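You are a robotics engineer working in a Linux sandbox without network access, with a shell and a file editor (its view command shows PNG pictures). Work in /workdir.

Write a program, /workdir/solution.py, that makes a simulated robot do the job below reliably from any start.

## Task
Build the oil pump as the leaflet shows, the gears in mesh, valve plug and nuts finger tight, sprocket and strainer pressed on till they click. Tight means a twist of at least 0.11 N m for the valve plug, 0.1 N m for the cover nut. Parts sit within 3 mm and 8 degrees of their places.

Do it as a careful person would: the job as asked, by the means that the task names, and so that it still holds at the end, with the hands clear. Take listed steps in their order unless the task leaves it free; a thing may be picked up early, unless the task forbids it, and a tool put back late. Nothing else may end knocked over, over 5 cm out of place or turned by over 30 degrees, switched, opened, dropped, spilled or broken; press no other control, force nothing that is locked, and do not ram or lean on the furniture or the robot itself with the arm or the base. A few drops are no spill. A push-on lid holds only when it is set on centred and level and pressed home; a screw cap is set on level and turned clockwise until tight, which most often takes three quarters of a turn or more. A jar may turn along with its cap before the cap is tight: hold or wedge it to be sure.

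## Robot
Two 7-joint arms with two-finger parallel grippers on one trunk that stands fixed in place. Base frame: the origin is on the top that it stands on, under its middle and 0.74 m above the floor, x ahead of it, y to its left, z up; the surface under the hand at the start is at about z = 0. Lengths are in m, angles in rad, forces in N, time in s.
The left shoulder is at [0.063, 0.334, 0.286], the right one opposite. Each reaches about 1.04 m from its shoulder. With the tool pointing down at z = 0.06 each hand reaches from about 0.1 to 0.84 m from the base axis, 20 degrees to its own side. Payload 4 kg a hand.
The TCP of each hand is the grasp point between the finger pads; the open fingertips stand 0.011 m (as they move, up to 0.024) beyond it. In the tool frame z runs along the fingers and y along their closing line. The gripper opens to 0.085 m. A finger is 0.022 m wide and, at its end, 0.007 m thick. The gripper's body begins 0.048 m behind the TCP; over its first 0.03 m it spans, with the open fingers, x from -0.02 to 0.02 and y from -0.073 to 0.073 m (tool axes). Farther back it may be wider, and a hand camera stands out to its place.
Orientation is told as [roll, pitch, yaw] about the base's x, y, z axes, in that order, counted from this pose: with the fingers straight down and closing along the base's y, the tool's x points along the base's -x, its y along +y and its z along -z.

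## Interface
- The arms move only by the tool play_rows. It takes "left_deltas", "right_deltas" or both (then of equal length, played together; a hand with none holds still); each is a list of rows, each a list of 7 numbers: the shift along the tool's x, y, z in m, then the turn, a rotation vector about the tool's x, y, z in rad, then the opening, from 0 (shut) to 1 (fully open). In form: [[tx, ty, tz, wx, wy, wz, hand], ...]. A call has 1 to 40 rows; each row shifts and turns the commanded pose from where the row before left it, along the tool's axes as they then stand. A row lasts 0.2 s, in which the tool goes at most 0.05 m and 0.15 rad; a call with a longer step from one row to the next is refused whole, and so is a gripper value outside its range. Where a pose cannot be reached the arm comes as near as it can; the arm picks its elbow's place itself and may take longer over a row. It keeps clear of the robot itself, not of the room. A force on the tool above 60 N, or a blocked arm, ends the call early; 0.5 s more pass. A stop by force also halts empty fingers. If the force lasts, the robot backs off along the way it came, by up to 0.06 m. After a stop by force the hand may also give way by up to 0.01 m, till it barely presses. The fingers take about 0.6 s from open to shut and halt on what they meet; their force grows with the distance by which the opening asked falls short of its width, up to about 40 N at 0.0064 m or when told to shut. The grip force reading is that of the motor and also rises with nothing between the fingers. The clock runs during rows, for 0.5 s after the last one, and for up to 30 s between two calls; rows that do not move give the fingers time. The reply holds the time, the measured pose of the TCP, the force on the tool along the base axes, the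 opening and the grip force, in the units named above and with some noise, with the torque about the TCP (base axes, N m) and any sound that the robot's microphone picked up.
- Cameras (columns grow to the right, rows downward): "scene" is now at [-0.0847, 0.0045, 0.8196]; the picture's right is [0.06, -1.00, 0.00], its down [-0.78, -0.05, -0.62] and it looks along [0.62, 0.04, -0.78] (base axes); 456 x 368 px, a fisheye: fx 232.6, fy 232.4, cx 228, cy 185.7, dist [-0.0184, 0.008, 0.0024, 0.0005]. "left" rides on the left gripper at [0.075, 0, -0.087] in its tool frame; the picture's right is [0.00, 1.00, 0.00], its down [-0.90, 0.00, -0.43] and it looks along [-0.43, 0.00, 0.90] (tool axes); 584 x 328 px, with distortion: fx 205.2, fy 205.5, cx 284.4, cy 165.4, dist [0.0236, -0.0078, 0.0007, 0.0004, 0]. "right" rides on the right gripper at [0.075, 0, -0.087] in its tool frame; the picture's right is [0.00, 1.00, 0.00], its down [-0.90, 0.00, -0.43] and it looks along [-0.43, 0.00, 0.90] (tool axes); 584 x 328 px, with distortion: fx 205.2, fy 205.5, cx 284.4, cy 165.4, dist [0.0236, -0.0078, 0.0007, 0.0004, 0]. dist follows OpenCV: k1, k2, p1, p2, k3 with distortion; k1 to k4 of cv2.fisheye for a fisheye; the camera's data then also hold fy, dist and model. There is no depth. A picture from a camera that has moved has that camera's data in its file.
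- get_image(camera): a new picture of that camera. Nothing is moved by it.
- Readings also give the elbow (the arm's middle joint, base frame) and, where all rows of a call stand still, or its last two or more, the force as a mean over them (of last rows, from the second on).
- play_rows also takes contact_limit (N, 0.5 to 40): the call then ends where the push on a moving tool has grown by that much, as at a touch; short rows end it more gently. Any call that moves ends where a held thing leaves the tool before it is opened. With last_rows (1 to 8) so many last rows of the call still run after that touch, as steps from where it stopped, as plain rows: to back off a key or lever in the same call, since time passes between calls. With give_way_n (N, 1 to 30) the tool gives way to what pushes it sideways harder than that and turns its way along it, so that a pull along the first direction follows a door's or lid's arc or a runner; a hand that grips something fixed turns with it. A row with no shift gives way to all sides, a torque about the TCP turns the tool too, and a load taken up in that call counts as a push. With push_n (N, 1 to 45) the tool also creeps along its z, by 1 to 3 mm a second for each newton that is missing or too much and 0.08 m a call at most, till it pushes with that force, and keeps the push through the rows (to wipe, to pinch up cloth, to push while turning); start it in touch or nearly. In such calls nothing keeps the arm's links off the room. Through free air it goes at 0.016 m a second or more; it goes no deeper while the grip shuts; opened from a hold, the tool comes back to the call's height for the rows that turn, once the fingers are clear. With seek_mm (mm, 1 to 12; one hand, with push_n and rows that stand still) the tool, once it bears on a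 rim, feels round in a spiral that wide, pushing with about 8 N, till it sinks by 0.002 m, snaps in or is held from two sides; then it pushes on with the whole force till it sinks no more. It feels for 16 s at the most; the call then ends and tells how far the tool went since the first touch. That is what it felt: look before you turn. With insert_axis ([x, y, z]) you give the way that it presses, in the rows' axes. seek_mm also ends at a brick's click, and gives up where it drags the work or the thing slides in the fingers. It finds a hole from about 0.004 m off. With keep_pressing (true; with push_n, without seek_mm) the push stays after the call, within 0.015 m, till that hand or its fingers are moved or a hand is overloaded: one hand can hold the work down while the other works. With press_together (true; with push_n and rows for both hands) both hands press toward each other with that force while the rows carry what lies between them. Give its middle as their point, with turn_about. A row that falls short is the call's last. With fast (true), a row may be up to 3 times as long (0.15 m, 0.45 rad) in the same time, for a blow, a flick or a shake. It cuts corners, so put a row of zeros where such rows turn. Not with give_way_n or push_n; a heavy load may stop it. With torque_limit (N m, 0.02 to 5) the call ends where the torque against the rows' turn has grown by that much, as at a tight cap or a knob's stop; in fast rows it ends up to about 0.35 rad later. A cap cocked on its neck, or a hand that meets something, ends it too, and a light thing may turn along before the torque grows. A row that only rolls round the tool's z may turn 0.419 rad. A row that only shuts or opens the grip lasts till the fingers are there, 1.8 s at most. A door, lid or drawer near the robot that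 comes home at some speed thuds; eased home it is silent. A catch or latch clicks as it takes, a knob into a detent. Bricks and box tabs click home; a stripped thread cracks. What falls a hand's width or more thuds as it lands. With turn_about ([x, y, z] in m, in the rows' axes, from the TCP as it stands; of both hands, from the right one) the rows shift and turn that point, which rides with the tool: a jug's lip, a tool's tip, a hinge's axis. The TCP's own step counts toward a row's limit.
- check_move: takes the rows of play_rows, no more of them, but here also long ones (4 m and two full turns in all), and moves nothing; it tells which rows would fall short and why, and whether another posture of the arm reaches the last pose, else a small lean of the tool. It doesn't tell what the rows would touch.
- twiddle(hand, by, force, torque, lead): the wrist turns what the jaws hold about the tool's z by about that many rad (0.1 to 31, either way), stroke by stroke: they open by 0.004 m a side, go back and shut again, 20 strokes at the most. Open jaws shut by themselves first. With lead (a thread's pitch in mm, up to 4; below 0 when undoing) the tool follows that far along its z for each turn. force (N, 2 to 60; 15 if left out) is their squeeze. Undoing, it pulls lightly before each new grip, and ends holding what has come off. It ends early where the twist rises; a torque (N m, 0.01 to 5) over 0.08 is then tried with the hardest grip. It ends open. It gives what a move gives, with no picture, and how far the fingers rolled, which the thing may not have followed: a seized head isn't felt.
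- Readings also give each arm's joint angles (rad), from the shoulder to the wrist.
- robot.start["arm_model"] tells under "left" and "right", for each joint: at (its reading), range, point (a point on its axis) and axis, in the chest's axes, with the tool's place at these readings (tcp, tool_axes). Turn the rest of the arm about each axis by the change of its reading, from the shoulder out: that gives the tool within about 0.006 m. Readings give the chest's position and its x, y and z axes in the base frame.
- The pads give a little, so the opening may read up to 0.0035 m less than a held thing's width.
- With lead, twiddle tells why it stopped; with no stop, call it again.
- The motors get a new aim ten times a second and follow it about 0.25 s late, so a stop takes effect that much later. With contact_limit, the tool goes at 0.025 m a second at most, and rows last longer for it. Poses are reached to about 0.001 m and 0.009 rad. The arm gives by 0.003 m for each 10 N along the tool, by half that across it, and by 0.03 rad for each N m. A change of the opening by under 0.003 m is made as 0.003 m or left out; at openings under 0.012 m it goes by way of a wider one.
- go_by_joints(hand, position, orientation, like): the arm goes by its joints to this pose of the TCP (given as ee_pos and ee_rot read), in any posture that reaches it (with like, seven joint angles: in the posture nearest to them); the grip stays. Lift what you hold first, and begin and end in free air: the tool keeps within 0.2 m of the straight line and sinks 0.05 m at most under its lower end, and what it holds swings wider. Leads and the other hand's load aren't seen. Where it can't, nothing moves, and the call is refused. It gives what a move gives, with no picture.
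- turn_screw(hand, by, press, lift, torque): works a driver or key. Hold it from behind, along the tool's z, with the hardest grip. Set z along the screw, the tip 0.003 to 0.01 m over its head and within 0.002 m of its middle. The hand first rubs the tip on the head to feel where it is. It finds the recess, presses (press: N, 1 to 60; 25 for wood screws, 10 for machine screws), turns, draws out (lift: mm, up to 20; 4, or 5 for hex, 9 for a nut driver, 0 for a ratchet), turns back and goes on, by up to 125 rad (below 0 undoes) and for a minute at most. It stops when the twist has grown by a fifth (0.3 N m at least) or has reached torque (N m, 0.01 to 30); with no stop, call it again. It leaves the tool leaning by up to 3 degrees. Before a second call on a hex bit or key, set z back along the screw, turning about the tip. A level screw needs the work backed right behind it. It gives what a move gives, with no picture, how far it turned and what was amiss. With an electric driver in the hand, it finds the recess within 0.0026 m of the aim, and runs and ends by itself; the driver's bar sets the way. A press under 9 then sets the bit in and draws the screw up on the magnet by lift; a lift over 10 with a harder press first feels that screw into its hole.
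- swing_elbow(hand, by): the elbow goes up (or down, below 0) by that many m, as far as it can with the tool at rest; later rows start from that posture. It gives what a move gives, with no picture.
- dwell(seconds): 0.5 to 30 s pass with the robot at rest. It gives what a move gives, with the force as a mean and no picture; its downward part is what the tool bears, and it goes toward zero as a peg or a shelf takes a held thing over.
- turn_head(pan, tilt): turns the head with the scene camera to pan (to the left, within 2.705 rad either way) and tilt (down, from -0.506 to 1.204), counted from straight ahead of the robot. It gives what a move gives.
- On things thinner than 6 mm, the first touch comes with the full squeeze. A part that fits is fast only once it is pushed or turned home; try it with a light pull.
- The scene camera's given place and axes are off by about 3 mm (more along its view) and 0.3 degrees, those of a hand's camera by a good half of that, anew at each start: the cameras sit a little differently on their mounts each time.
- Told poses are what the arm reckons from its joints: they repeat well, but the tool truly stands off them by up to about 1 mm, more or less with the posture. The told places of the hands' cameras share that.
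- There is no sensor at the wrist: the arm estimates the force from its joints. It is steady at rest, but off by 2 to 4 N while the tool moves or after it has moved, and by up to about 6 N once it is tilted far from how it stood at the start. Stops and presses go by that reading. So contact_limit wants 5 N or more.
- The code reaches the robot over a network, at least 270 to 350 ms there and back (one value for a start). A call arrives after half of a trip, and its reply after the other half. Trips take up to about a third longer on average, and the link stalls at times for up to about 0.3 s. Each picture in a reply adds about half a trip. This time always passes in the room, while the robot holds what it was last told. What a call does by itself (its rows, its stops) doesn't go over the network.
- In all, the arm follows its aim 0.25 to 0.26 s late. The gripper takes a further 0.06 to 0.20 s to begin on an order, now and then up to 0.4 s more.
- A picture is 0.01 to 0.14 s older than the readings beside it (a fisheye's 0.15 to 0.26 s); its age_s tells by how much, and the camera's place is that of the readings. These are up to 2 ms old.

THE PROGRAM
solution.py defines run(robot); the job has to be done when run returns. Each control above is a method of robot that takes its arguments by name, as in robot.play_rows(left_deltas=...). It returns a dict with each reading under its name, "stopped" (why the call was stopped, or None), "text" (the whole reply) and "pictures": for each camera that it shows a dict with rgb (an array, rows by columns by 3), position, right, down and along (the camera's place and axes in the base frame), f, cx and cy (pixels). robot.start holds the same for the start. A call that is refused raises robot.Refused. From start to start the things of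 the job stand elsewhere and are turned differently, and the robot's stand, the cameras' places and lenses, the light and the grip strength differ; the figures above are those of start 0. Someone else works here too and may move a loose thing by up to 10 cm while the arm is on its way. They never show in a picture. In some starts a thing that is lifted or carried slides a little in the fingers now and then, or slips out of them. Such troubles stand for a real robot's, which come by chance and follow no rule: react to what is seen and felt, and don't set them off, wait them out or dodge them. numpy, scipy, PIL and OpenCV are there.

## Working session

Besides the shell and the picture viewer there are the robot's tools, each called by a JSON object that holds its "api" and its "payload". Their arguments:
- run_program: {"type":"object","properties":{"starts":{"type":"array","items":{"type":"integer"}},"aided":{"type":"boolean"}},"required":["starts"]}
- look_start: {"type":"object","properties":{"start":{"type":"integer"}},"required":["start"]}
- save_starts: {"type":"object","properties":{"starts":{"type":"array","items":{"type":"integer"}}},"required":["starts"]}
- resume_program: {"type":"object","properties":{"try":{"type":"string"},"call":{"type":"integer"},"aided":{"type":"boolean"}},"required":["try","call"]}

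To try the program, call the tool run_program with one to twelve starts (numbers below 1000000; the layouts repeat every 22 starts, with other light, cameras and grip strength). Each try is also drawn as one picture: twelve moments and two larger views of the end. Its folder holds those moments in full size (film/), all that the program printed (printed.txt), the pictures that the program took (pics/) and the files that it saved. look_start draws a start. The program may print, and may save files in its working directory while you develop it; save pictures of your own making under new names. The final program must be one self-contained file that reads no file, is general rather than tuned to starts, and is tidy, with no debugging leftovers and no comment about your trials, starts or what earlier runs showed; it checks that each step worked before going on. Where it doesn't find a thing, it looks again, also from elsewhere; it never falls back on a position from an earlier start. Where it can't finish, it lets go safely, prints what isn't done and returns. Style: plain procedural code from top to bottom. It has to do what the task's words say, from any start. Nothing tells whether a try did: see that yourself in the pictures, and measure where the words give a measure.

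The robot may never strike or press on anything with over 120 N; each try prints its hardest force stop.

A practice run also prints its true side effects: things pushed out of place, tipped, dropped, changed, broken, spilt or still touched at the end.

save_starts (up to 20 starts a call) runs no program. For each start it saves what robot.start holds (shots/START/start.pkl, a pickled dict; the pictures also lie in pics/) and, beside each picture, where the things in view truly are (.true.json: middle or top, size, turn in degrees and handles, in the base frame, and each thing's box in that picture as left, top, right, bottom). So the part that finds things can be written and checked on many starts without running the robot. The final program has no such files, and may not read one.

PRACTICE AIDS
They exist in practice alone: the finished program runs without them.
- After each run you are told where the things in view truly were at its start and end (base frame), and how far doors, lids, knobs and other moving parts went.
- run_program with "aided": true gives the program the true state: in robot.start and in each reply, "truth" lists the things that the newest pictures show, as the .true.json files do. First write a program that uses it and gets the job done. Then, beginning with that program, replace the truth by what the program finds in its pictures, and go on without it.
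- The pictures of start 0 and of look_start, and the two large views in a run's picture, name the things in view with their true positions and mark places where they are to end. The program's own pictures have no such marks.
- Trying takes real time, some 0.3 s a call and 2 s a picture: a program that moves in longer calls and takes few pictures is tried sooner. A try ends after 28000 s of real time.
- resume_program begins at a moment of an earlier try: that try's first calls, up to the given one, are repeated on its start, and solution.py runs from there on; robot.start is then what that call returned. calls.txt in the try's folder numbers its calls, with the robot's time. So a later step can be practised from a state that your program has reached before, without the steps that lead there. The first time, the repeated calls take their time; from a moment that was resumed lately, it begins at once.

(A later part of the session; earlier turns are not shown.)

```bash
cd /workdir && cat runs/030_start129/printed.txt | head -30; grep -n "piston" runs/030_start129/log.txt | cut -c1-220 | head -90
```

```text
clock 1904 cpu 268 calls 954 placed 3 setbacks 10 Stopped: the piston can't be found. Not done: piston, spring, plug, gasket, cover, nut, nut, nut, nut, sprocket, strainer.
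60:  43  107.8      found piston(386.3 -69.7 -1.0 t0.0 y40.9) s0.67
257: 134  289.2  > fit_part piston (82.0000, 0, 15) 0.0520 0.0480 0.0430
258: 134  289.2   > fetch piston <24>
259: 134  289.2    < plan_direct piston(385.3 -69.9 -1.0 t0.0 y1.4) s0.87 <24> = plan[left c0.65 w13.8 gap27.8 (-0.0 0.0 35.9 t180.0 y-210.0)] [0.2s]
271: 140  298.4        near piston(385.6 -69.9 -1.0 t0.0 y5.0) s0.77  true-est [-0.6 -0.1  0.5] tilt 0/0
275: 140  298.4    < is_doubtful piston(385.6 -69.9 -1.0 t0.0 y5.0) s0.77 = False [0.0s]
276: 140  298.4    < load_on piston(385.6 -69.9 -1.0 t0.0 y5.0) s0.77 = None [0.0s]
277: 140  298.4    < plan_direct piston(385.6 -69.9 -1.0 t0.0 y5.0) s0.77 <24> = plan[left c0.72 w13.8 gap27.8 (0.0 0.0 35.9 t180.0 y-223.4)] [0.2s]
278: 140  298.4    > grasp piston(385.6 -69.9 -1.0 t0.0 y5.0) s0.77 plan[left c0.72 w13.8 gap27.8 (0.0 0.0 35.9 t180.0 y-223.4)] <3>
288: 149  314.8     < note_grip piston(385.6 -69.9 -1.0 t0.0 y5.0) s0.77 {} = None [0.1s]
297: 152  320.9  PRINT Trying again: the piston slipped out of the fingers.
298: 152  320.9  > fit_part piston (82.0000, 0, 15) 0.0520 0.0480 0.0430
299: 152  320.9   > hunt piston
349: 181  377.2        near piston(241.3 -184.9 6.9 t0.0 y10.1) s0.33  true-est [270.7   6.9 -12.4] tilt 90/0
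366: 189  389.2        near piston(239.7 -185.7 6.5 t0.0 y-9.2) s0.48  true-est [272.3   7.7 -12. ] tilt 90/0
369: 189  389.2   > fetch piston <24>
370: 189  389.2    < plan_direct piston(239.7 -185.7 6.5 t0.0 y-9.2) s0.48 <24> = plan[left c2.26 w13.8 gap27.8 (-7.2 -1.9 37.4 t180.0 y15.0)] [4.8s]
388: 199  408.0        near piston(239.4 -185.5 8.8 t0.0 y-6.1) s0.43  true-est [272.6   7.5 -14.3] tilt 90/0
390: 199  408.0    < is_doubtful piston(239.4 -185.5 8.8 t0.0 y-6.1) s0.43 = False [0.0s]
391: 199  408.0    < load_on piston(239.4 -185.5 8.8 t0.0 y-6.1) s0.43 = None [0.0s]
392: 199  408.0    < plan_direct piston(239.4 -185.5 8.8 t0.0 y-6.1) s0.43 <24> = plan[left c2.12 w13.8 gap27.8 (-7.5 0.0 37.4 t180.0 y-180.0)] [4.5s]
393: 199  408.0    > grasp piston(239.4 -185.5 8.8 t0.0 y-6.1) s0.43 plan[left c2.12 w13.8 gap27.8 (-7.5 0.0 37.4 t180.0 y-180.0)] <3>
403: 208  432.6  PRINT Trying again: the fingers didn't close on the piston as planned.
405: 209  433.8  > fit_part piston (82.0000, 0, 15) 0.0520 0.0480 0.0430
406: 209  433.8   > fetch piston <24>
407: 209  433.8    < plan_direct piston(239.6 -185.5 8.8 t0.0 y-6.1) s0.43 <24> = plan[left c2.40 w13.8 gap27.8 (-7.5 -0.0 37.4 t180.0 y0.0)] [5.4s]
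426: 220  457.2        near piston(239.9 -185.9 6.6 t0.0 y-6.6) s0.48  true-est [272.1   7.9 -12.1] tilt 90/0
428: 220  457.2    < is_doubtful piston(239.9 -185.9 6.6 t0.0 y-6.6) s0.48 = False [0.0s]
429: 220  457.2    < load_on piston(239.9 -185.9 6.6 t0.0 y-6.6) s0.48 = None [0.0s]
430: 220  457.2    < plan_direct piston(239.9 -185.9 6.6 t0.0 y-6.6) s0.48 <24> = plan[left c2.30 w13.8 gap27.8 (-7.5 -0.1 37.4 t180.0 y0.9)] [4.7s]
431: 220  457.2    > grasp piston(239.9 -185.9 6.6 t0.0 y-6.6) s0.48 plan[left c2.30 w13.8 gap27.8 (-7.5 -0.1 37.4 t180.0 y0.9)] <3>
441: 229  480.4  PRINT Trying again: the fingers didn't close on the piston as planned.
443: 230  481.6  > fit_part piston (82.0000, 0, 15) 0.0520 0.0480 0.0430
444: 230  481.6   > fetch piston <24>
445: 230  481.6    < plan_direct piston(239.9 -185.8 6.6 t0.0 y-6.6) s0.48 <24> = plan[left c3.26 w13.8 gap27.8 (-7.5 -0.1 37.4 t180.0 y0.9)] [6.3s]
464: 241  504.1        near piston(239.7 -185.5 8.9 t0.0 y-9.0) s0.40  true-est [272.3   7.5 -14.4] tilt 90/0
493: 266  546.4    < is_doubtful piston(422.4 -237.2 -1.0 t0.0 y24.7) s0.44 = True [4.2s]
494: 266  546.4    < plan_direct piston(422.4 -237.2 -1.0 t0.0 y24.7) s0.44 <24> = plan[left c0.98 w13.8 gap27.8 (0.0 0.0 35.9 t180.0 y-251.4)] [0.3s]
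509: 276  568.5        near piston(424.2 -235.4 -1.0 t0.0 y20.9) s0.40  true-est [87.8 57.4 -4.5] tilt 90/0
513: 276  568.5    < is_doubtful piston(424.2 -235.4 -1.0 t0.0 y20.9) s0.40 = False [0.0s]
514: 276  568.5    < load_on piston(424.2 -235.4 -1.0 t0.0 y20.9) s0.40 = nut(423.3 -236.6 0.0 t0.0 y10.7) s0.69 [0.0s]
515: 276  568.5    > move_aside piston(424.2 -235.4 -1.0 t0.0 y20.9) s0.40 <3>
516: 276  568.5     < load_on piston(424.2 -235.4 -1.0 t0.0 y20.9) s0.40 = nut(423.3 -236.6 0.0 t0.0 y10.7) s0.69 [0.0s]
530: 284  581.2          near piston(424.6 -235.4 -1.0 t0.0 y8.9) s0.45  true-est [87.4 57.4 -4.5] tilt 90/0
534: 284  581.2      < load_on nut(423.3 -236.7 0.0 t0.0 y55.8) s0.69 = piston(424.6 -235.4 -1.0 t0.0 y8.9) s0.45 [0.0s]
535: 284  581.2      > move_aside piston(424.6 -235.4 -1.0 t0.0 y8.9) s0.45
551: 292  593.2  PRINT Trying again: the piston isn't where it was.
552: 292  593.2  > fit_part piston (82.0000, 0, 15) 0.0520 0.0480 0.0430
553: 292  593.2   > fetch piston <24>
554: 292  593.2    < plan_direct piston(513.7 -171.5 8.9 t51.1 y4.2) s0.22 <24> = plan[right c1.99 w13.8 gap20.8 (0.0 0.0 36.9 t180.0 y-219.4)] [1.4s]
566: 300  611.1        missing ['piston']
567: 300  611.1  PRINT Trying again: the piston isn't where it was.
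568: 300  611.1  > fit_part piston (82.0000, 0, 15) 0.0520 0.0480 0.0430
569: 300  611.1   > hunt piston
592: 313  633.8        missing ['piston']
612: 325  655.8        near piston(240.6 -180.7 8.9 t0.0 y2.7) s0.37  true-est [271.4   2.7 -14.4] tilt 90/0
653: 358  719.5        near piston(236.0 -412.2 11.9 t36.5 y-11.5) s0.22  true-est [271.6 240.1 -15. ] tilt 90/37
715: 411  817.0        near piston(510.9 -190.9 17.1 t90.3 y1.8) s0.22  true-est [ -1.4   0.7 -10. ] tilt 90/90
744: 425  839.0        missing ['piston']
761: 437  857.0        near piston(239.7 -185.3 9.5 t12.6 y14.7) s0.37  true-est [272.8  10.  -14.7] tilt 90/13
802: 465  907.1        missing ['piston']
831: 487  950.5        missing ['piston']
835: 487  950.5        missing ['piston']
850: 498  973.7        missing ['piston']
870: 511 1007.4        missing ['piston']
884: 520 1029.9        missing ['piston']
896: 527 1047.9        missing ['piston']
913: 539 1072.1        missing ['piston', 'nut']
927: 547 1085.3        missing ['piston', 'nut']
943: 555 1097.9        missing ['piston', 'nut']
956: 561 1107.5        missing ['piston', 'nut']
968: 567 1119.6        missing ['piston', 'nut']
970: 567 1119.6   > fetch piston <24>
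971: 567 1119.6    < plan_direct piston(240.6 -180.7 8.9 t0.0 y2.7) s0.29 <24> = plan[left c3.19 w13.8 gap27.8 (-7.5 -0.0 37.4 t180.0 y-180.0)] [6.8s]
988: 576 1146.0        near piston(241.2 -182.3 9.6 t0.0 y1.7) s0.21  true-est [270.8   4.3 -15.1] tilt 90/0
991: 576 1146.0    < is_doubtful piston(241.2 -182.3 9.6 t0.0 y1.7) s0.21 = False [0.0s]
992: 576 1146.0    < load_on piston(241.2 -182.3 9.6 t0.0 y1.7) s0.21 = nut(239.9 -185.6 9.8 t0.0 y-13.8) s0.59 [0.0s]
993: 576 1146.0    > move_aside piston(241.2 -182.3 9.6 t0.0 y1.7) s0.21 <3>
994: 576 1146.0     < load_on piston(241.2 -182.3 9.6 t0.0 y1.7) s0.21 = nut(239.9 -185.6 9.8 t0.0 y-13.8) s0.59 [0.0s]
1011: 584 1158.5          near piston(241.2 -182.3 9.6 t0.0 y1.7) s0.21  true-est [270.8   4.3 -15.1] tilt 90/0
1014: 584 1158.5  > fit_part piston (82.0000, 0, 15) 0.0520 0.0480 0.0430
1015: 584 1158.5   > fetch piston <24>
1016: 584 1158.5    < plan_direct piston(241.2 -182.3 9.6 t0.0 y1.7) s0.21 <24> = plan[left c3.17 w13.8 gap20.8 (-7.5 -0.0 37.4 t180.0 y-179.9)] [5.4s]
1034: 594 1178.2        near piston(240.9 -184.0 9.1 t0.0 y11.3) s0.30  true-est [271.1   6.  -14.6] tilt 90/0
1037: 594 1178.2    < is_doubtful piston(240.9 -184.0 9.1 t0.0 y11.3) s0.30 = False [0.0s]
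1038: 594 1178.2    < load_on piston(240.9 -184.0 9.1 t0.0 y11.3) s0.30 = nut(240.0 -185.6 10.1 t0.0 y48.6) s0.64 [0.0s]
1039: 594 1178.2    > move_aside piston(240.9 -184.0 9.1 t0.0 y11.3) s0.30 <3>
1040: 594 1178.2     < load_on piston(240.9 -184.0 9.1 t0.0 y11.3) s0.30 = nut(240.0 -185.6 10.1 t0.0 y48.6) s0.64 [0.0s]
1059: 604 1193.7          near piston(239.3 -185.9 8.2 t0.0 y-0.4) s0.42  true-est [272.7   7.9 -13.7] tilt 90/0
1062: 604 1193.7      < load_on nut(239.7 -185.6 10.4 t0.0 y47.3) s0.62 = piston(239.3 -185.9 8.2 t0.0 y-0.4) s0.42 [0.0s]
```

View /workdir/runs/030_start129/film.png

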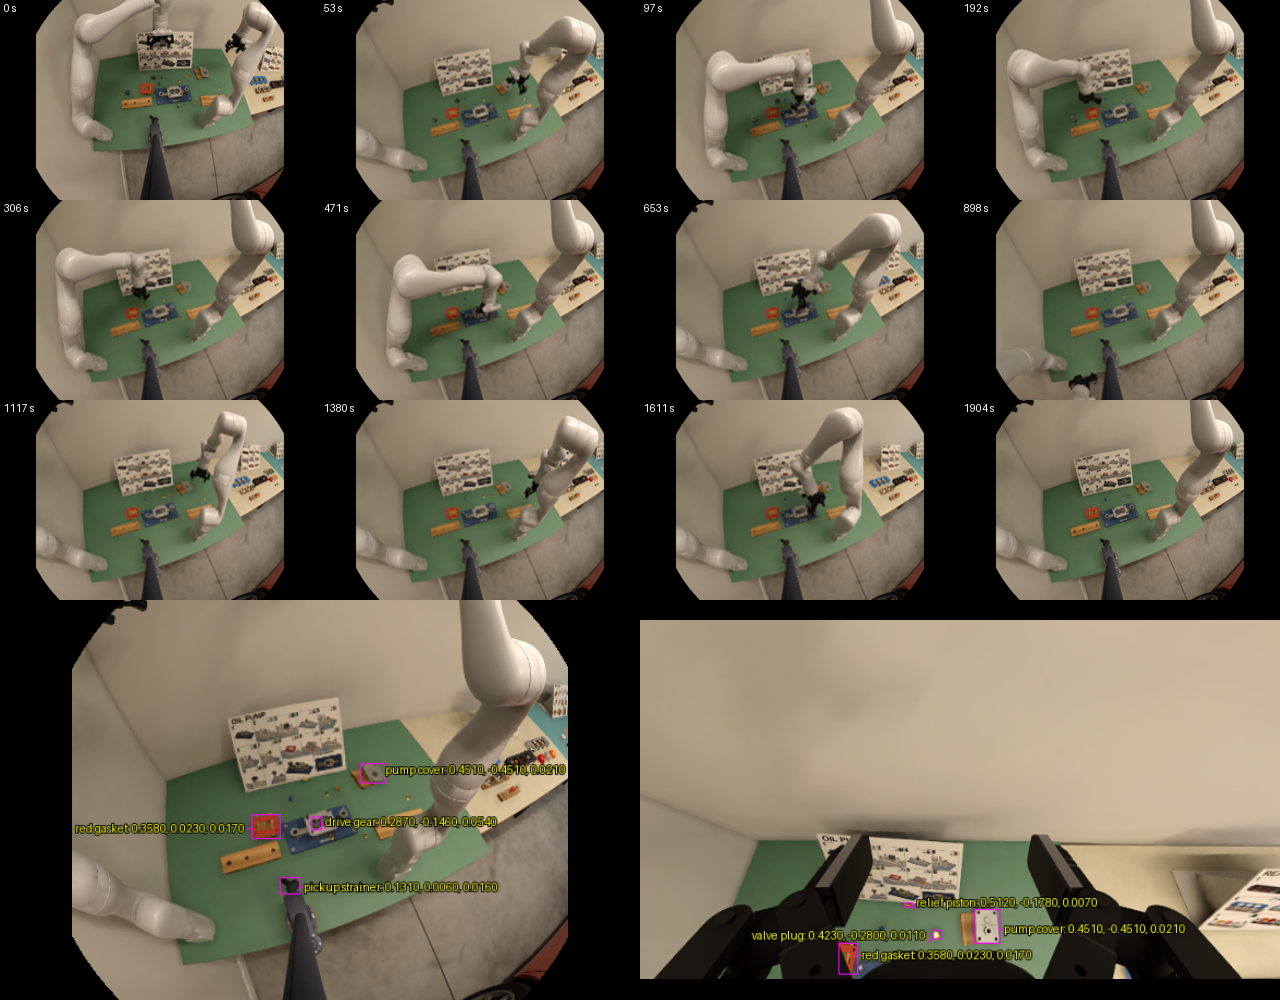

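```bash
cd /workdir && sed -n 50,75p runs/030_start129/log.txt | cut -c1-200; sed -n 286,370p runs/030_start129/log.txt | grep -v "go_by\|play_rows\|get_image" | cut -c1-200
```

```text
  43  107.8      found column(60.0 -332.0 0.0 t0.0 y0.0) s0.00
  43  107.8      found pump(287.9 -162.3 0.0 t0.0 y-90.0) s0.45
  43  107.8      found leaflet(596.3 -149.7 134.0 t60.0 y-4.1) s0.43
  43  107.8      found gear block(258.0 102.6 0.0 t0.0 y90.1) s0.73
  43  107.8      found valve block(202.4 -449.8 0.0 t0.0 y85.7) s0.67
  43  107.8      found rest(443.5 -399.2 0.0 t0.0 y95.6) s0.52
  43  107.8      found rest(338.1 24.7 0.0 t0.0 y83.2) s0.26
  43  107.8      found spindle(188.7 -173.4 -0.5 t0.0 y36.2) s0.75
  43  107.8      found idler gear(452.6 -34.7 0.0 t0.0 y13.9) s0.61
  43  107.8      found drive gear(341.0 161.7 0.0 t0.0 y22.4) s0.57
  43  107.8      found piston(386.3 -69.7 -1.0 t0.0 y40.9) s0.67
  43  107.8      found spring(440.6 -95.9 -0.5 t0.0 y49.8) s0.61
  43  107.8      found plug(424.4 -281.3 -0.5 t0.0 y16.5) s0.69
  43  107.8      found gasket(358.7 22.5 15.8 t0.5 y82.4) s0.75
  43  107.8      found cover(450.2 -448.1 12.5 t15.6 y-0.7) s0.57
  43  107.8      found nut(398.8 -226.6 0.0 t0.0 y41.8) s0.71
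  43  107.8      found nut(207.7 -299.2 0.0 t0.0 y46.4) s0.70
  43  107.8      found nut(296.4 -538.3 0.0 t0.0 y25.4) s0.63
  43  107.8      found nut(231.3 -454.0 21.3 t97.6 y-48.8) s0.23
  43  107.8      found sprocket(169.9 -535.6 12.4 t0.0 y4.8) s0.63
  43  107.8      found strainer(154.4 21.2 7.4 t70.8 y15.4) s0.55
  43  107.8      mount {'left': array([-0.0004,  0.0002, -0.0019, -0.0024,  0.0015, -0.0013]), 'right': array([ 0.0008,  0.0007, -0.0014, -0.0008,  0.0023,  0.0002])} {'low': array([-0.045, -0.76 ]), 
  43  107.8  > fit_part spindle (15.5000, 0, 16.5000) 0.0120 0.0070 0.0015
  43  107.8   > fetch spindle <24>
  43  107.8    < plan_direct spindle(188.7 -173.4 -0.5 t0.0 y36.2) s0.75 <24> = plan[left c1.11 w11.8 gap25.8 (-0.0 0.0 60.9 t180.0 y-232.9)] [0.9s]
  43  107.8    > inspect [ 0.1887 -0.1734  0.0219] left
 148  314.8       . play_r l 2r [ 0. -0.  0.]  (385.5 -69.4 34.6 t180.0 y-218.3) gap 13.5 F [ 1.6 -1.3  0.8]  
 149  314.8       . picture left
 149  314.8     < note_grip piston(385.6 -69.9 -1.0 t0.0 y5.0) s0.77 {} = None [0.1s]
 149  314.8         in_hand (0.4 0.0 35.6 t180.0 y-223.4) -> (-0.0 0.1 35.3 t180.0 y-223.4) shown (-0.4 0.2 35.1 t180.0 y-223.4)  true-est [-0.4 -0.5  0.2] tilt 0/0
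 150  317.1       . play_r l 4r [  0.  -0. -40.]  (385.5 -69.3 75.5 t179.8 y-218.4) gap 13.5 F [ 2.5 -0.5 -1.3]  
 150  317.1    < grasp = None [0.6s]
 150  317.1   < fetch = left [2.8s]
 150  317.1   > insert left <24> 0.0520 0.0480 0.0430
 150  317.1    > aim left <24> 0.0520 0.0430
 151  318.7       . play_r l 3r [  0.   -0.  -61.5]  (385.4 -69.5 136.8 t179.9 y-218.3) gap 13.5 F [ 0.8 -0.2 -1.8]  
 152  320.9  PRINT Trying again: the piston slipped out of the fingers.
 152  320.9  > fit_part piston (82.0000, 0, 15) 0.0520 0.0480 0.0430
 152  320.9   > hunt piston
 152  320.9    > inspect [ 0.299  -0.2311  0.    ]
 153  322.6        . play_r l 4r [-84.4   9.7 -33.1]  (257.4 -156.1 170.1 t179.7 y-239.8) gap 0.0 F [ 1.7 -0.8 -1. ]  
 154  324.5        . play_r l 2r [0. 0. 0.]  (257.7 -156.3 169.5 t179.8 y-239.9) gap 84.8 F [ 1.7 -0.7 -1.3]  
 155  324.5        . picture left
 157  328.1        . picture left
 158  331.0        . play_r l 7r [-83.  150.    7.9]  (289.2 -305.9 169.7 t179.8 y-179.8) gap 84.8 F [ 1.4 -0.7 -1.9]  
 159  331.0        . picture left
 159  331.0     < look [ 0.299  -0.2311  0.    ] None 0.1700 ((-0.0100, 0.0750), (-0.0100, -0.0750), (-0.0850, 0)) = <3> [0.5s]
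 159  331.0    < inspect = <3> [1.1s]
 159  331.0        near pump(287.9 -162.3 0.0 t0.0 y-90.0) s0.45 
 159  331.0        near spindle(288.1 -178.2 15.9 t0.0 y52.4) s0.50  true-est [-1.1  0.2  0.7] tilt 0/0
 159  331.0        near idler gear(287.5 -178.0 28.0 t0.0 y-15.9) s0.59  true-est [-1.   0.1 -0. ] tilt 0/0
 159  331.0        near drive gear(288.3 -146.5 16.9 t0.0 y35.8) s0.58  true-est [-1.7  0.2  0.3] tilt 0/0
 159  331.0        missing []
 159  331.0    > inspect [ 0.2408 -0.3731  0.0158]
 160  334.4        . play_r l 6r [-19.3   1.3  59.2]  (269.7 -302.6 110.2 t179.8 y-210.1) gap 84.8 F [ 2.1 -1.   0.2]  
 161  334.4        . picture left
 163  340.0        . play_r l 1r [0.  0.  2.2]  (241.2 -288.1 111.1 t179.7 y-270.0) gap 84.8 F [ 1.2 -1.6  0. ]  
 164  340.0        . picture left
 165  341.9        . play_r l 2r [  0.    0.  -25.2]  (241.0 -288.1 136.2 t179.7 y-270.0) gap 84.8 F [ 1.  -0.4 -1.7]  
 167  348.9        . play_r l 2r [17.3  0.  31.6]  (235.6 -289.3 103.1 t151.1 y-150.2) gap 84.8 F [ 1.1 -1.7 -0.3]  
 168  348.9        . picture left
 168  348.9     < look [ 0.2408 -0.3731  0.0158] None 0.0950 ((-0.0100, 0.0750), (-0.0100, -0.0750), (-0.0850, 0)) = <3> [0.6s]
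 168  348.9    < inspect = <3> [2.2s]
 168  348.9        near valve block(202.4 -449.8 0.0 t0.0 y85.7) s0.67  true-est [-0.4  0.8  0. ] tilt 0/0
 168  348.9        missing []
 168  348.9    > inspect [ 0.2879 -0.1623  0.055 ]
 169  352.5        . play_r l 1r [ -6.2   0.  -11.4]  (235.4 -289.8 116.5 t151.3 y-150.3) gap 84.8 F [ 0.3 -2.3 -1.6]  
 171  355.3        . picture left
 172  358.1        . play_r l 5r [ 75. -75.   0.]  (317.4 -92.1 149.7 t179.9 y-209.9) gap 84.8 F [ 0.2 -1.7 -0.6]  
 173  358.1        . picture left
 174  360.8        . play_r l 6r [  0. 150.   0.]  (242.3 -222.2 150.1 t179.8 y-209.9) gap 84.8 F [ 1.5 -0.6 -0.4]  
 175  360.8        . picture left
 177  364.8        . picture left
 179  370.2        . picture left
 181  377.2        . picture left
 181  377.2     < look [ 0.2879 -0.1623  0.055 ] None 0.0950 <6> = <6> [1.1s]
 181  377.2    < inspect = <6> [1.8s]
 181  377.2        near pump(287.9 -162.3 0.0 t0.0 y-90.0) s0.45 
 181  377.2        near spindle(288.1 -178.2 15.9 t0.0 y52.4) s0.50  true-est [-1.1  0.2  0.7] tilt 0/0
 181  377.2        near idler gear(287.5 -178.0 28.0 t0.0 y-15.9) s0.59  true-est [-1.   0.1 -0. ] tilt 0/0
 181  377.2        near drive gear(288.3 -146.5 16.9 t0.0 y35.8) s0.58  true-est [-1.7  0.2  0.3] tilt 0/0
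 181  377.2        near piston(241.3 -184.9 6.9 t0.0 y10.1) s0.33  true-est [270.7   6.9 -12.4] tilt 90/0
 181  377.2        missing []
 181  377.2    > inspect [ 0.2413 -0.1849  0.0194]
 182  381.0        . play_r l 6r [-19.3  -7.7  35.6]  (241.3 -99.4 115.0 t179.9 y-270.0) gap 84.8 F [ 1.2 -1.   0.1]  
 183  381.0        . picture left
 184  382.8        . play_r l 1r [  0.    0.  -21.7]  (241.4 -100.0 136.8 t179.9 y89.9) gap 84.8 F [ 1.6 -1.4 -1.5]  
 186  386.4        . play_r l 1r [ 0.   0.  21.7]  (311.7 -214.1 114.0 t179.8 y60.1) gap 84.8 F [ 0.7  0.3 -0.8]  
 187  386.4        . picture left
 188  389.2        . play_r l 6r [ -0. 150.   0.]  (181.4 -138.3 115.1 t179.9 y60.1) gap 84.8 F [ 1.4 -1.1 -0.5]  
 189  389.2        . picture left
 189  389.2     < look [ 0.2413 -0.1849  0.0194] None 0.0950 ((-0.0100, 0.0750), (-0.0100, -0.0750), (-0.0850, 0)) = <3> [0.5s]
 189  389.2    < inspect = <3> [1.2s]
 189  389.2        near pump(287.9 -162.3 0.0 t0.0 y-90.0) s0.45 
 189  389.2        near spindle(288.1 -178.2 15.9 t0.0 y52.4) s0.50  true-est [-1.1  0.2  0.7] tilt 0/0
 189  389.2        near idler gear(287.5 -178.0 28.0 t0.0 y-15.9) s0.59  true-est [-1.   0.1 -0. ] tilt 0/0
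 189  389.2        near drive gear(288.3 -146.5 16.9 t0.0 y35.8) s0.58  true-est [-1.7  0.2  0.3] tilt 0/0
 189  389.2        near piston(239.7 -185.7 6.5 t0.0 y-9.2) s0.48  true-est [272.3   7.7 -12. ] tilt 90/0
 189  389.2        missing []
 189  389.2   < hunt = None [6.7s]
 189  389.2   > fetch piston <24>
 189  389.2    < plan_direct piston(239.7 -185.7 6.5 t0.0 y-9.2) s0.48 <24> = plan[left c2.26 w13.8 gap27.8 (-7.2 -1.9 37.4 t180.0 y15.0)] [4.8s]
```

```bash
cd /workdir && cat dev/t21.py; cat dev/lib.py; cat dev/wrap.py
```

```text
exec(open('/workdir/dev/lib.py').read())
run=sys.argv[1]; load_state(run)
V=[load_view(run,n) for n in map(int,sys.argv[2:])]
sheet([overlay(v,[],k=1.3,label=n) for v,n in zip(V,sys.argv[2:])],2)
for v in V: print([(t['name'],t['centre'],t.get('tilt')) for t in v['truth'] if 'spindle' in t['name']])
import glob,pickle,sys,time,json
sys.path.insert(0,'/workdir/dev')
for _f in sorted(glob.glob('/workdir/src/*.py')): exec(compile(open(_f).read(),_f,'exec'))
np.set_printoptions(precision=4,suppress=True,linewidth=180)
exec(open('/workdir/dev/draw.py').read())
RUNS=sorted(glob.glob('/workdir/runs/011_*'))+['/workdir/runs/010_start15']
bot['mount']={h:np.zeros(6) for h in HANDS}
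def tool_from(r,h): return shift(r[h+'_ee_pos'])@turned(Rotation.from_euler('xyz',r[h+'_ee_rot']).as_rotvec())@DOWNWARD
bot['bias']={h:[np.zeros(3)] for h in HANDS}; bot['doubted']=[]
CAMS,PUMPS=pickle.load(open('/workdir/dev/cams.pkl','rb'))
def dataset(run):
    P=pickle.load(open(run+'/pics.pkl','rb')); bot['mount']={h:CAMS[run,h].copy() for h in HANDS}; V=[]
    for p in P:
        if p['hand']=='scene': continue
        v=prepare(p,p['hand'],p['read'][p['hand']+'_finger_gap']); v['tag']=p['tag']; V.append(v)
    R,t=PUMPS[RUNS.index(run)]; T=shift(t); T[:3,:3]=R
    return V,truths(P),T,P
def load_state(run,n=0):
    S=pickle.load(open('%s/state_%d.pkl'%(run,n),'rb')); things[:]=S['things']; bench.update(S['bench']); bot.update(S['bot']); return S
def load_view(run,n):
    p=pickle.load(open('%s/pk/%04d.pkl'%(run,n),'rb')); p['rgb']=cv2.imdecode(p['rgb'],1); h=p['hand']
    v=prepare(p,h,p['read'][h+'_finger_gap']); v['truth']=p['truth']; v['read']=p['read']; return v
def pics_of(run): return sorted(int(f[-8:-4]) for f in glob.glob(run+'/pk/*.pkl'))
def pz(T): return '(%.1f %.1f %.1f t%.1f y%.1f)' % (*(T[:3, 3] * 1e3), np.degrees(tilt_of(T)), np.degrees(np.arctan2(T[1, 0] - T[0, 1], T[0, 0] + T[1, 1])) if T[2,2]>-0.5 else np.degrees(np.arctan2(T[1, 1], T[0, 1])) - 90)


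# ================================================================ DEV WRAPPER
import os, pickle, time, traceback, re, base64, zlib
np.set_printoptions(precision=4, suppress=True, linewidth=200)
os.makedirs('ov', exist_ok=True); os.makedirs('pk', exist_ok=True)
_log = open('log.txt', 'w', buffering=1)
_D = dict(calls=0, pics=0, depth=0, truth={}, t0=time.process_time())
_print = print
def log(*a): _print('%4d %6.1f ' % (_D['calls'], bot['reply']['clock']) + ' ' * _D['depth'], *a, file=_log)
def print(*a): log('PRINT', *a)
def pz(T):
    if T is None: return 'None'
    return '(%.1f %.1f %.1f t%.1f y%.1f)' % (*(T[:3, 3] * 1e3), np.degrees(tilt_of(T)), np.degrees(np.arctan2(T[1, 0] - T[0, 1], T[0, 0] + T[1, 1])) if T[2,2]>-0.5 else np.degrees(np.arctan2(T[1, 1], T[0, 1])) - 90)
def tz(t):
    if t['pose'] is None: return t['kind'] + ' None'
    return '%s%s s%.2f' % (t['kind'], pz(t['pose']), t.get('score', 0))
class _Robot:
    def __init__(s, r): s.r = r; s.Refused = r.Refused; s.start = r.start
    def __getattr__(s, name):
        def call(**k):
            try: rep = getattr(s.r, name)(**k)
            except s.r.Refused as e:
                _D['calls'] += 1; log('REFUSED', name, str(e)[:300]); raise
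            _D['calls'] += 1
            if name == 'get_image':
                _D['pics'] += 1; h = k['camera']; p = rep['pictures'][h]
                d = dict(p, hand=h, truth=rep.get('truth'), read={a: b for a, b in bot['reply'].items() if a not in ('pictures', 'truth')})
                d['rgb'] = cv2.imencode('.png', d['rgb'])[1]
                pickle.dump(d, open('pk/%04d.pkl' % _D['calls'], 'wb')); log('  . picture', h)
                for t in rep.get('truth') or []: _D['truth'][t['name']] = t
                _D['seen'] = rep.get('truth') or []
                return rep
            h = k.get('hand') or ('left' if 'left_deltas' in k else 'right')
            rows = k.get(h + '_deltas'); o = {a: (np.round(b, 3).tolist() if not isinstance(b, str) else b) for a, b in k.items() if 'deltas' not in a and a not in ('hand', 'like', 'orientation', 'position')}
            extra = [l for l in re.split(r'\n', rep['text']) if re.search('heard|leant|rolled|sank|slid|slip|left the|short|touch|went|felt', l)]
            bot_reply = bot['reply']; bot['reply'] = rep
            log('  .', name[:6], h[0], '' if rows is None else '%dr %s' % (len(rows), np.round(np.sum(rows, 0)[:3] * 1e3, 1)), o or '', pz(tool_of(h)), 'gap %.1f F %s' % (rep[h + '_finger_gap'] * 1e3, np.round(rep[h + '_wrist_force'], 1)),
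                ('E%.0f' % (1e3 * (bench['high'][1] - rep['left_elbow'][1])) if 'high' in bench and bench['high'][1] - rep['left_elbow'][1] < 0.095 else '') + ('STOP ' + re.sub(r'stopped in row|\(\w+ hand\)|; the commanded pose.*|on the tool changed by as much as was asked', '', rep['stopped']) if rep['stopped'] else ''), ' | '.join(extra)[:400])
            _D.setdefault('track', []).append((name, h, {a: b for a, b in k.items()}, tool_of(h), rep['stopped'], rep[h + '_joint angles']))
            bot['reply'] = bot_reply
            return rep
        return call
def _snap(name, views, ths, at, w=60, px=300):
    ths = [t for t in ths if t['pose'] is not None]
    if views: sheet([im for v in views for im in (overlay(v, [], at, w, px=px, label='%d %s' % (_D['calls'], name)), overlay(v, ths, at, w, px=px))], 2 * len(views), 'ov/%04d_%s.jpg' % (_D['calls'], name.replace(' ', '_')))
def _fmt(x):
    if isinstance(x, dict) and 'kind' in x and 'pose' in x: return tz(x)
    if isinstance(x, dict) and 'grip' in x: return 'plan[%s c%.2f w%.1f gap%.1f %s]' % (x['hand'], x['cost'], x['width'] * 1e3, x['gap'] * 1e3, pz(x['grip']))
    if isinstance(x, np.ndarray): return pz(x) if x.shape == (4, 4) else str(x) if x.size < 7 else '<%d>' % len(x)
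    if isinstance(x, (float, np.floating)): return '%.4f' % x
    if isinstance(x, (list, tuple)): return '<%d>' % len(x) if len(x) > 3 or (x and isinstance(x[0], dict) and 'rgb' in x[0]) else '(' + ', '.join(map(_fmt, x)) + ')'
    if isinstance(x, dict): return '{}'
    return str(x)
def _trace(name, before=None, after=None, enter=True):
    if name not in globals(): return
    f = globals()[name]
    def g(*a, **k):
        if enter: log('>', name, *map(_fmt, a))
        b = before(*a, **k) if before else None
        _D['depth'] += 1; t = time.process_time()
        try: r = f(*a, **k)
        finally: _D['depth'] -= 1
        log('<', name, *([] if enter else map(_fmt, a)), '=', _fmt(r), '[%.1fs]' % (time.process_time() - t))
        if after: after(r, b, *a, **k)
        return r
    globals()[name] = g
def _true(t):
    c = [(np.linalg.norm(np.array(x['centre']) - middle_of(t)), x) for x in _D.get('seen', []) if NAMES.get(x['name'], x['name']) == t['kind']]
    x = min(c, key=lambda o: o[0])[1] if c else None
    return ' true-est %s tilt %s/%.0f' % (np.round((np.array(x['centre']) - middle_of(t)) * 1e3, 1), x.get('tilt', 0), np.degrees(tilt_of(t['pose']))) if c else ''
def _after_inspect(r, b, place, *a, **k):
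    near = [t for t in others_than() if t['kind'] not in ('column', 'leaflet') and np.linalg.norm(middle_of(t)[:2] - place[:2]) < 0.05 + model_of(t['kind'])['size'] / 2]
    for t in near: log('    near', tz(t), _true(t))
    log('    missing', [t['kind'] for t in things if t['pose'] is None])
    _snap('inspect', r, near, place, 70)
def _after_survey(*a, **k):
    for t in things: log('    found', tz(t))
    log('    mount', bot['mount'], bench); _dump(0)
def _after_grip(r, b, thing, view, *a, **k):
    _D.setdefault('grips', []).append((_D['calls'], view['hand'], b, dict(thing)))
    log('    in_hand', pz(b['in_hand']), '->', pz(thing['in_hand']), 'shown', pz(thing['shown']), _true(dict(thing, pose=tool_of(view['hand']) @ thing['in_hand'])))
    _snap('grip ' + thing['kind'], [view], [dict(thing, pose=view['tool'] @ thing['shown'])], (view['tool'] @ thing['in_hand'])[:3, 3], 110 if thing['kind'] in ('cover', 'gasket') else 60, 400)
def _keep(r, *a, **k): _D['views'] = r
def _after_height(r, b, thing, seat, *a, **k):
    log('    ', tz(thing), _true(thing) if thing['pose'] is not None else ''); _snap('home ' + thing['kind'], _D['views'], [thing], spot(seat, model_of(thing['kind'])['height'] * UP))
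def _dump(done):
    pickle.dump(dict(done=done, calls=_D['calls'], things=things, bench=bench, bot={a: b for a, b in bot.items() if a not in ('robot', 'reply')}), open('state_%d.pkl' % done, 'wb'))
def _after_fit(*a, **k): _dump(sum(t['fixed'] for t in things if t['kind'] in HOLDS))
for _n in ('grasp', 'set_down', 'move_aside', 'fetch', 'aim', 'feel_in', 'insert', 'screw_tight', 'press_home', 'press_on', 'hunt', 'let_go', 'sweep', 'screw_off', 'hold_by_flats', 'drag'): _trace(_n)
_trace('candidates_on_housing', enter=False, after=lambda r, b, *a, **k: [log('    on housing', tz(g), _true(g)) for g in r])
for _n in ('plan_direct', 'plan_drag', 'plan_shift', 'load_on', 'is_doubtful'): _trace(_n, enter=False)
_trace('shows_in_valve', enter=False, after=lambda *a, **k: log('    valve', np.round(bot.pop('slide', ()), 2)))
_slide_in = slide_in
def slide_in(t, v):
    r = _slide_in(t, v)
    if r is not None: log('SUSPECT', len(v), t['kind'], pz(r))
    return r
_route_room = route_room
_follow_route = follow_route
def follow_route(hand, goal, like=UNBENT):
    seen = []
    def rr(h, stops, l): r = _route_room(h, stops, l); seen.append(r); return r
    globals()['route_room'] = rr
    try: return _follow_route(hand, goal, like)
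    finally:
        if max(seen[:8]) < 0.012: log('TIGHT route', np.round(max(seen), 4), pz(goal))
_trace('survey', after=_after_survey); _trace('inspect', after=_after_inspect); _trace('look', after=_keep, enter=False)
for _n in ('note_grip', 'has_slid'): _trace(_n, before=lambda t, *a, **k: dict(t), after=_after_grip, enter=False)
_trace('height_in_pump', after=_after_height); _trace('fit_part', after=_after_fit)
_run = run
def run(robot):
    global survey
    try:
        if RESUME:
            S = pickle.loads(zlib.decompress(base64.b64decode(RESUME))); _D['calls'] = S['calls']
            def survey():
                things[:] = S['things']; bench.update(S['bench']); bot.update(S['bot'])
            globals()['mat_corners'], real = (lambda s: (S['bench']['low'], S['bench']['high'])), mat_corners
            robot.start.setdefault('pictures', {}).setdefault('scene', None)
        skip = [S['done'] if RESUME else 0]; fit = fit_part
        def fit_some(*a):
            if skip[0]: skip[0] -= 1; return
            if UPTO and sum(t['fixed'] for t in things if t['kind'] in HOLDS) >= UPTO: raise Stuck('upto')
            return fit(*a)
        globals()['fit_part'] = fit_some
        _run(_Robot(robot))
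    except Exception:
        log('CRASH', traceback.format_exc()); _print('CRASH', traceback.format_exc()[-300:])
    _dump(99); pickle.dump((_D.get('track'), _D.get('grips')), open('track.pkl', 'wb'))
    text = open('log.txt').read()
    _print('clock %.0f cpu %.0f calls %d placed %d setbacks %d' % (bot['reply']['clock'], time.process_time() - _D['t0'], _D['calls'], text.count('is in place'), text.count('Trying again')), *re.findall('Stopped.*', text))
```

```bash
cd /workdir && ls runs/030_start129/ov | tr '\n' ' '; cat dev/mont.py; sed -n 554,568p runs/030_start129/log.txt | cut -c1-200; sed -n 700,745p runs/030_start129/log.txt | grep -v "go_by\|play_r\|get_image" | cut -c1-200
```

```text
0049_inspect.jpg 0056_grip_spindle.jpg 0061_grip_spindle.jpg 0072_home_spindle.jpg 0078_inspect.jpg 0087_grip_idler_gear.jpg 0092_grip_idler_gear.jpg 0103_home_idler_gear.jpg 0109_inspect.jpg 0118_grip_drive_gear.jpg 0123_grip_drive_gear.jpg 0134_home_drive_gear.jpg 0140_inspect.jpg 0149_grip_piston.jpg 0159_inspect.jpg 0168_inspect.jpg 0181_inspect.jpg 0189_inspect.jpg 0199_inspect.jpg 0220_inspect.jpg 0241_inspect.jpg 0276_inspect.jpg 0284_inspect.jpg 0292_inspect.jpg 0300_inspect.jpg 0306_inspect.jpg 0313_inspect.jpg 0325_inspect.jpg 0358_inspect.jpg 0411_inspect.jpg 0419_inspect.jpg 0425_inspect.jpg 0437_inspect.jpg 0445_inspect.jpg 0465_inspect.jpg 0487_inspect.jpg 0498_inspect.jpg 0511_inspect.jpg 0520_inspect.jpg 0527_inspect.jpg 0539_inspect.jpg 0547_inspect.jpg 0555_inspect.jpg 0561_inspect.jpg 0567_inspect.jpg 0576_inspect.jpg 0584_inspect.jpg 0594_inspect.jpg 0604_inspect.jpg 0614_inspect.jpg 0624_inspect.jpg 0634_inspect.jpg 0655_inspect.jpg 0663_inspect.jpg 0671_inspect.jpg 0677_inspect.jpg 0686_inspect.jpg 0697_inspect.jpg 0704_inspect.jpg 0716_inspect.jpg 0749_inspect.jpg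 0802_inspect.jpg 0812_inspect.jpg 0820_inspect.jpg 0831_inspect.jpg 0840_inspect.jpg 0855_inspect.jpg 0873_inspect.jpg 0884_inspect.jpg 0897_inspect.jpg 0906_inspect.jpg 0913_inspect.jpg 0925_inspect.jpg 0933_inspect.jpg 0941_inspect.jpg 0947_inspect.jpg 0953_inspect.jpg import sys,cv2,numpy as np
n=int(sys.argv[1]); ims=[cv2.imread(f) for f in sys.argv[2:]]
rows=[ims[i:i+n] for i in range(0,len(ims),n)]
W=max(sum(i.shape[1] for i in r) for r in rows); out=np.zeros((sum(max(i.shape[0] for i in r) for r in rows),W,3),np.uint8); y=0
for r in rows:
    x=0
    for i in r: out[y:y+i.shape[0],x:x+i.shape[1]]=i; x+=i.shape[1]
    y+=max(i.shape[0] for i in r)
cv2.imwrite('/workdir/dev/v.png',out)
 292  593.2    < plan_direct piston(513.7 -171.5 8.9 t51.1 y4.2) s0.22 <24> = plan[right c1.99 w13.8 gap20.8 (0.0 0.0 36.9 t180.0 y-219.4)] [1.4s]
 292  593.2    > inspect [ 0.5081 -0.1794  0.0168] right
 293  598.0        . play_r l 1r [ 0.   0.  -6.4]  (453.9 -165.3 112.9 t179.9 y-210.0) gap 85.3 F [ 1.6 -0.9 -1.6]  
 294  601.5        . go_by_ l   (475.6 179.0 770.9 t127.8 y-200.1) gap 85.3 F [ 2.6 -2.9 -0.5]  
 295  606.0        . go_by_ r   (434.7 -221.5 112.9 t179.8 y-150.2) gap 85.3 F [ 0.  -0.7  1.5]  
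 296  606.0        . picture right
 297  608.5        . play_r r 5r [ 75.  -75.    1.1]  (461.9 -119.3 111.6 t179.8 y-149.9) gap 85.3 F [-1.2 -1.9  2.7]  
 298  608.5        . picture right
 299  611.1        . play_r r 6r [ -6. 138.   0.]  (497.9 -254.9 112.0 t179.8 y-180.0) gap 85.3 F [-2.5  1.1  0.6]  
 300  611.1        . picture right
 300  611.1     < look [ 0.5081 -0.1794  0.0168] right 0.0950 ((-0.0100, 0.0750), (-0.0100, -0.0750), (-0.0850, 0)) = <3> [0.5s]
 300  611.1    < inspect = <3> [1.2s]
 300  611.1        missing ['piston']
 300  611.1  PRINT Trying again: the piston isn't where it was.
 300  611.1  > fit_part piston (82.0000, 0, 15) 0.0520 0.0480 0.0430
 401  800.3       . picture left
 403  802.5       . picture left
 403  802.5    < sweep = <12> [1.7s]
 403  802.5    > inspect [ 0.512  -0.1778  0.0131]
 405  807.5        . picture left
 407  809.9        . picture left
 411  817.0        . picture left
 411  817.0     < look [ 0.512  -0.1778  0.0131] None 0.0950 ((-0.0100, 0.0750), (-0.0100, -0.0750), (-0.0850, 0)) = <3> [0.5s]
 411  817.0    < inspect = <3> [1.1s]
 411  817.0        near piston(510.9 -190.9 17.1 t90.3 y1.8) s0.22  true-est [ -1.4   0.7 -10. ] tilt 90/90
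 411  817.0        missing []
 411  817.0    > inspect [ 0.238  -0.0823  0.01  ]
 415  823.8        . picture left
 417  826.3        . picture left
 419  829.1        . picture left
 419  829.1     < look [ 0.238  -0.0823  0.01  ] None 0.0950 ((-0.0100, 0.0750), (-0.0100, -0.0750), (-0.0850, 0)) = <3> [0.5s]
 419  829.1    < inspect = <3> [0.9s]
 419  829.1        near pump(287.9 -162.3 0.0 t0.0 y-90.0) s0.45 
 419  829.1        near drive gear(288.3 -146.5 16.9 t0.0 y35.8) s0.58  true-est [-1.7  0.2  0.3] tilt 0/0
 419  829.1        missing []
 419  829.1    > inspect [ 0.338  -0.0824  0.01  ]
 421  833.1        . picture left
 423  835.6        . picture left
 425  839.0        . picture left
 425  839.0     < look [ 0.338  -0.0824  0.01  ] None 0.0950 ((-0.0100, 0.0750), (-0.0100, -0.0750), (-0.0850, 0)) = <3> [0.5s]
 425  839.0    < inspect = <3> [1.5s]
 425  839.0        near pump(287.9 -162.3 0.0 t0.0 y-90.0) s0.45 
 425  839.0        near rest(338.1 24.7 0.0 t0.0 y83.2) s0.26  true-est [19.9 -1.7 -0.2] tilt 0/0
 425  839.0        near drive gear(288.3 -146.5 16.9 t0.0 y35.8) s0.58  true-est [-1.7  0.2  0.3] tilt 0/0
 425  839.0        near gasket(358.5 22.5 16.5 t0.0 y82.4) s0.76  true-est [-0.5  0.5 -0.5] tilt 0/0
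 425  839.0        missing ['piston']
 425  839.0    > inspect [ 0.2379 -0.2423  0.01  ]
```

```bash
cd /workdir && python3 dev/mont.py 1 runs/030_start129/ov/0300_inspect.jpg runs/030_start129/ov/0411_inspect.jpg runs/030_start129/ov/0189_inspect.jpg runs/030_start129/ov/0168_inspect.jpg
```

```text
(no output)
```

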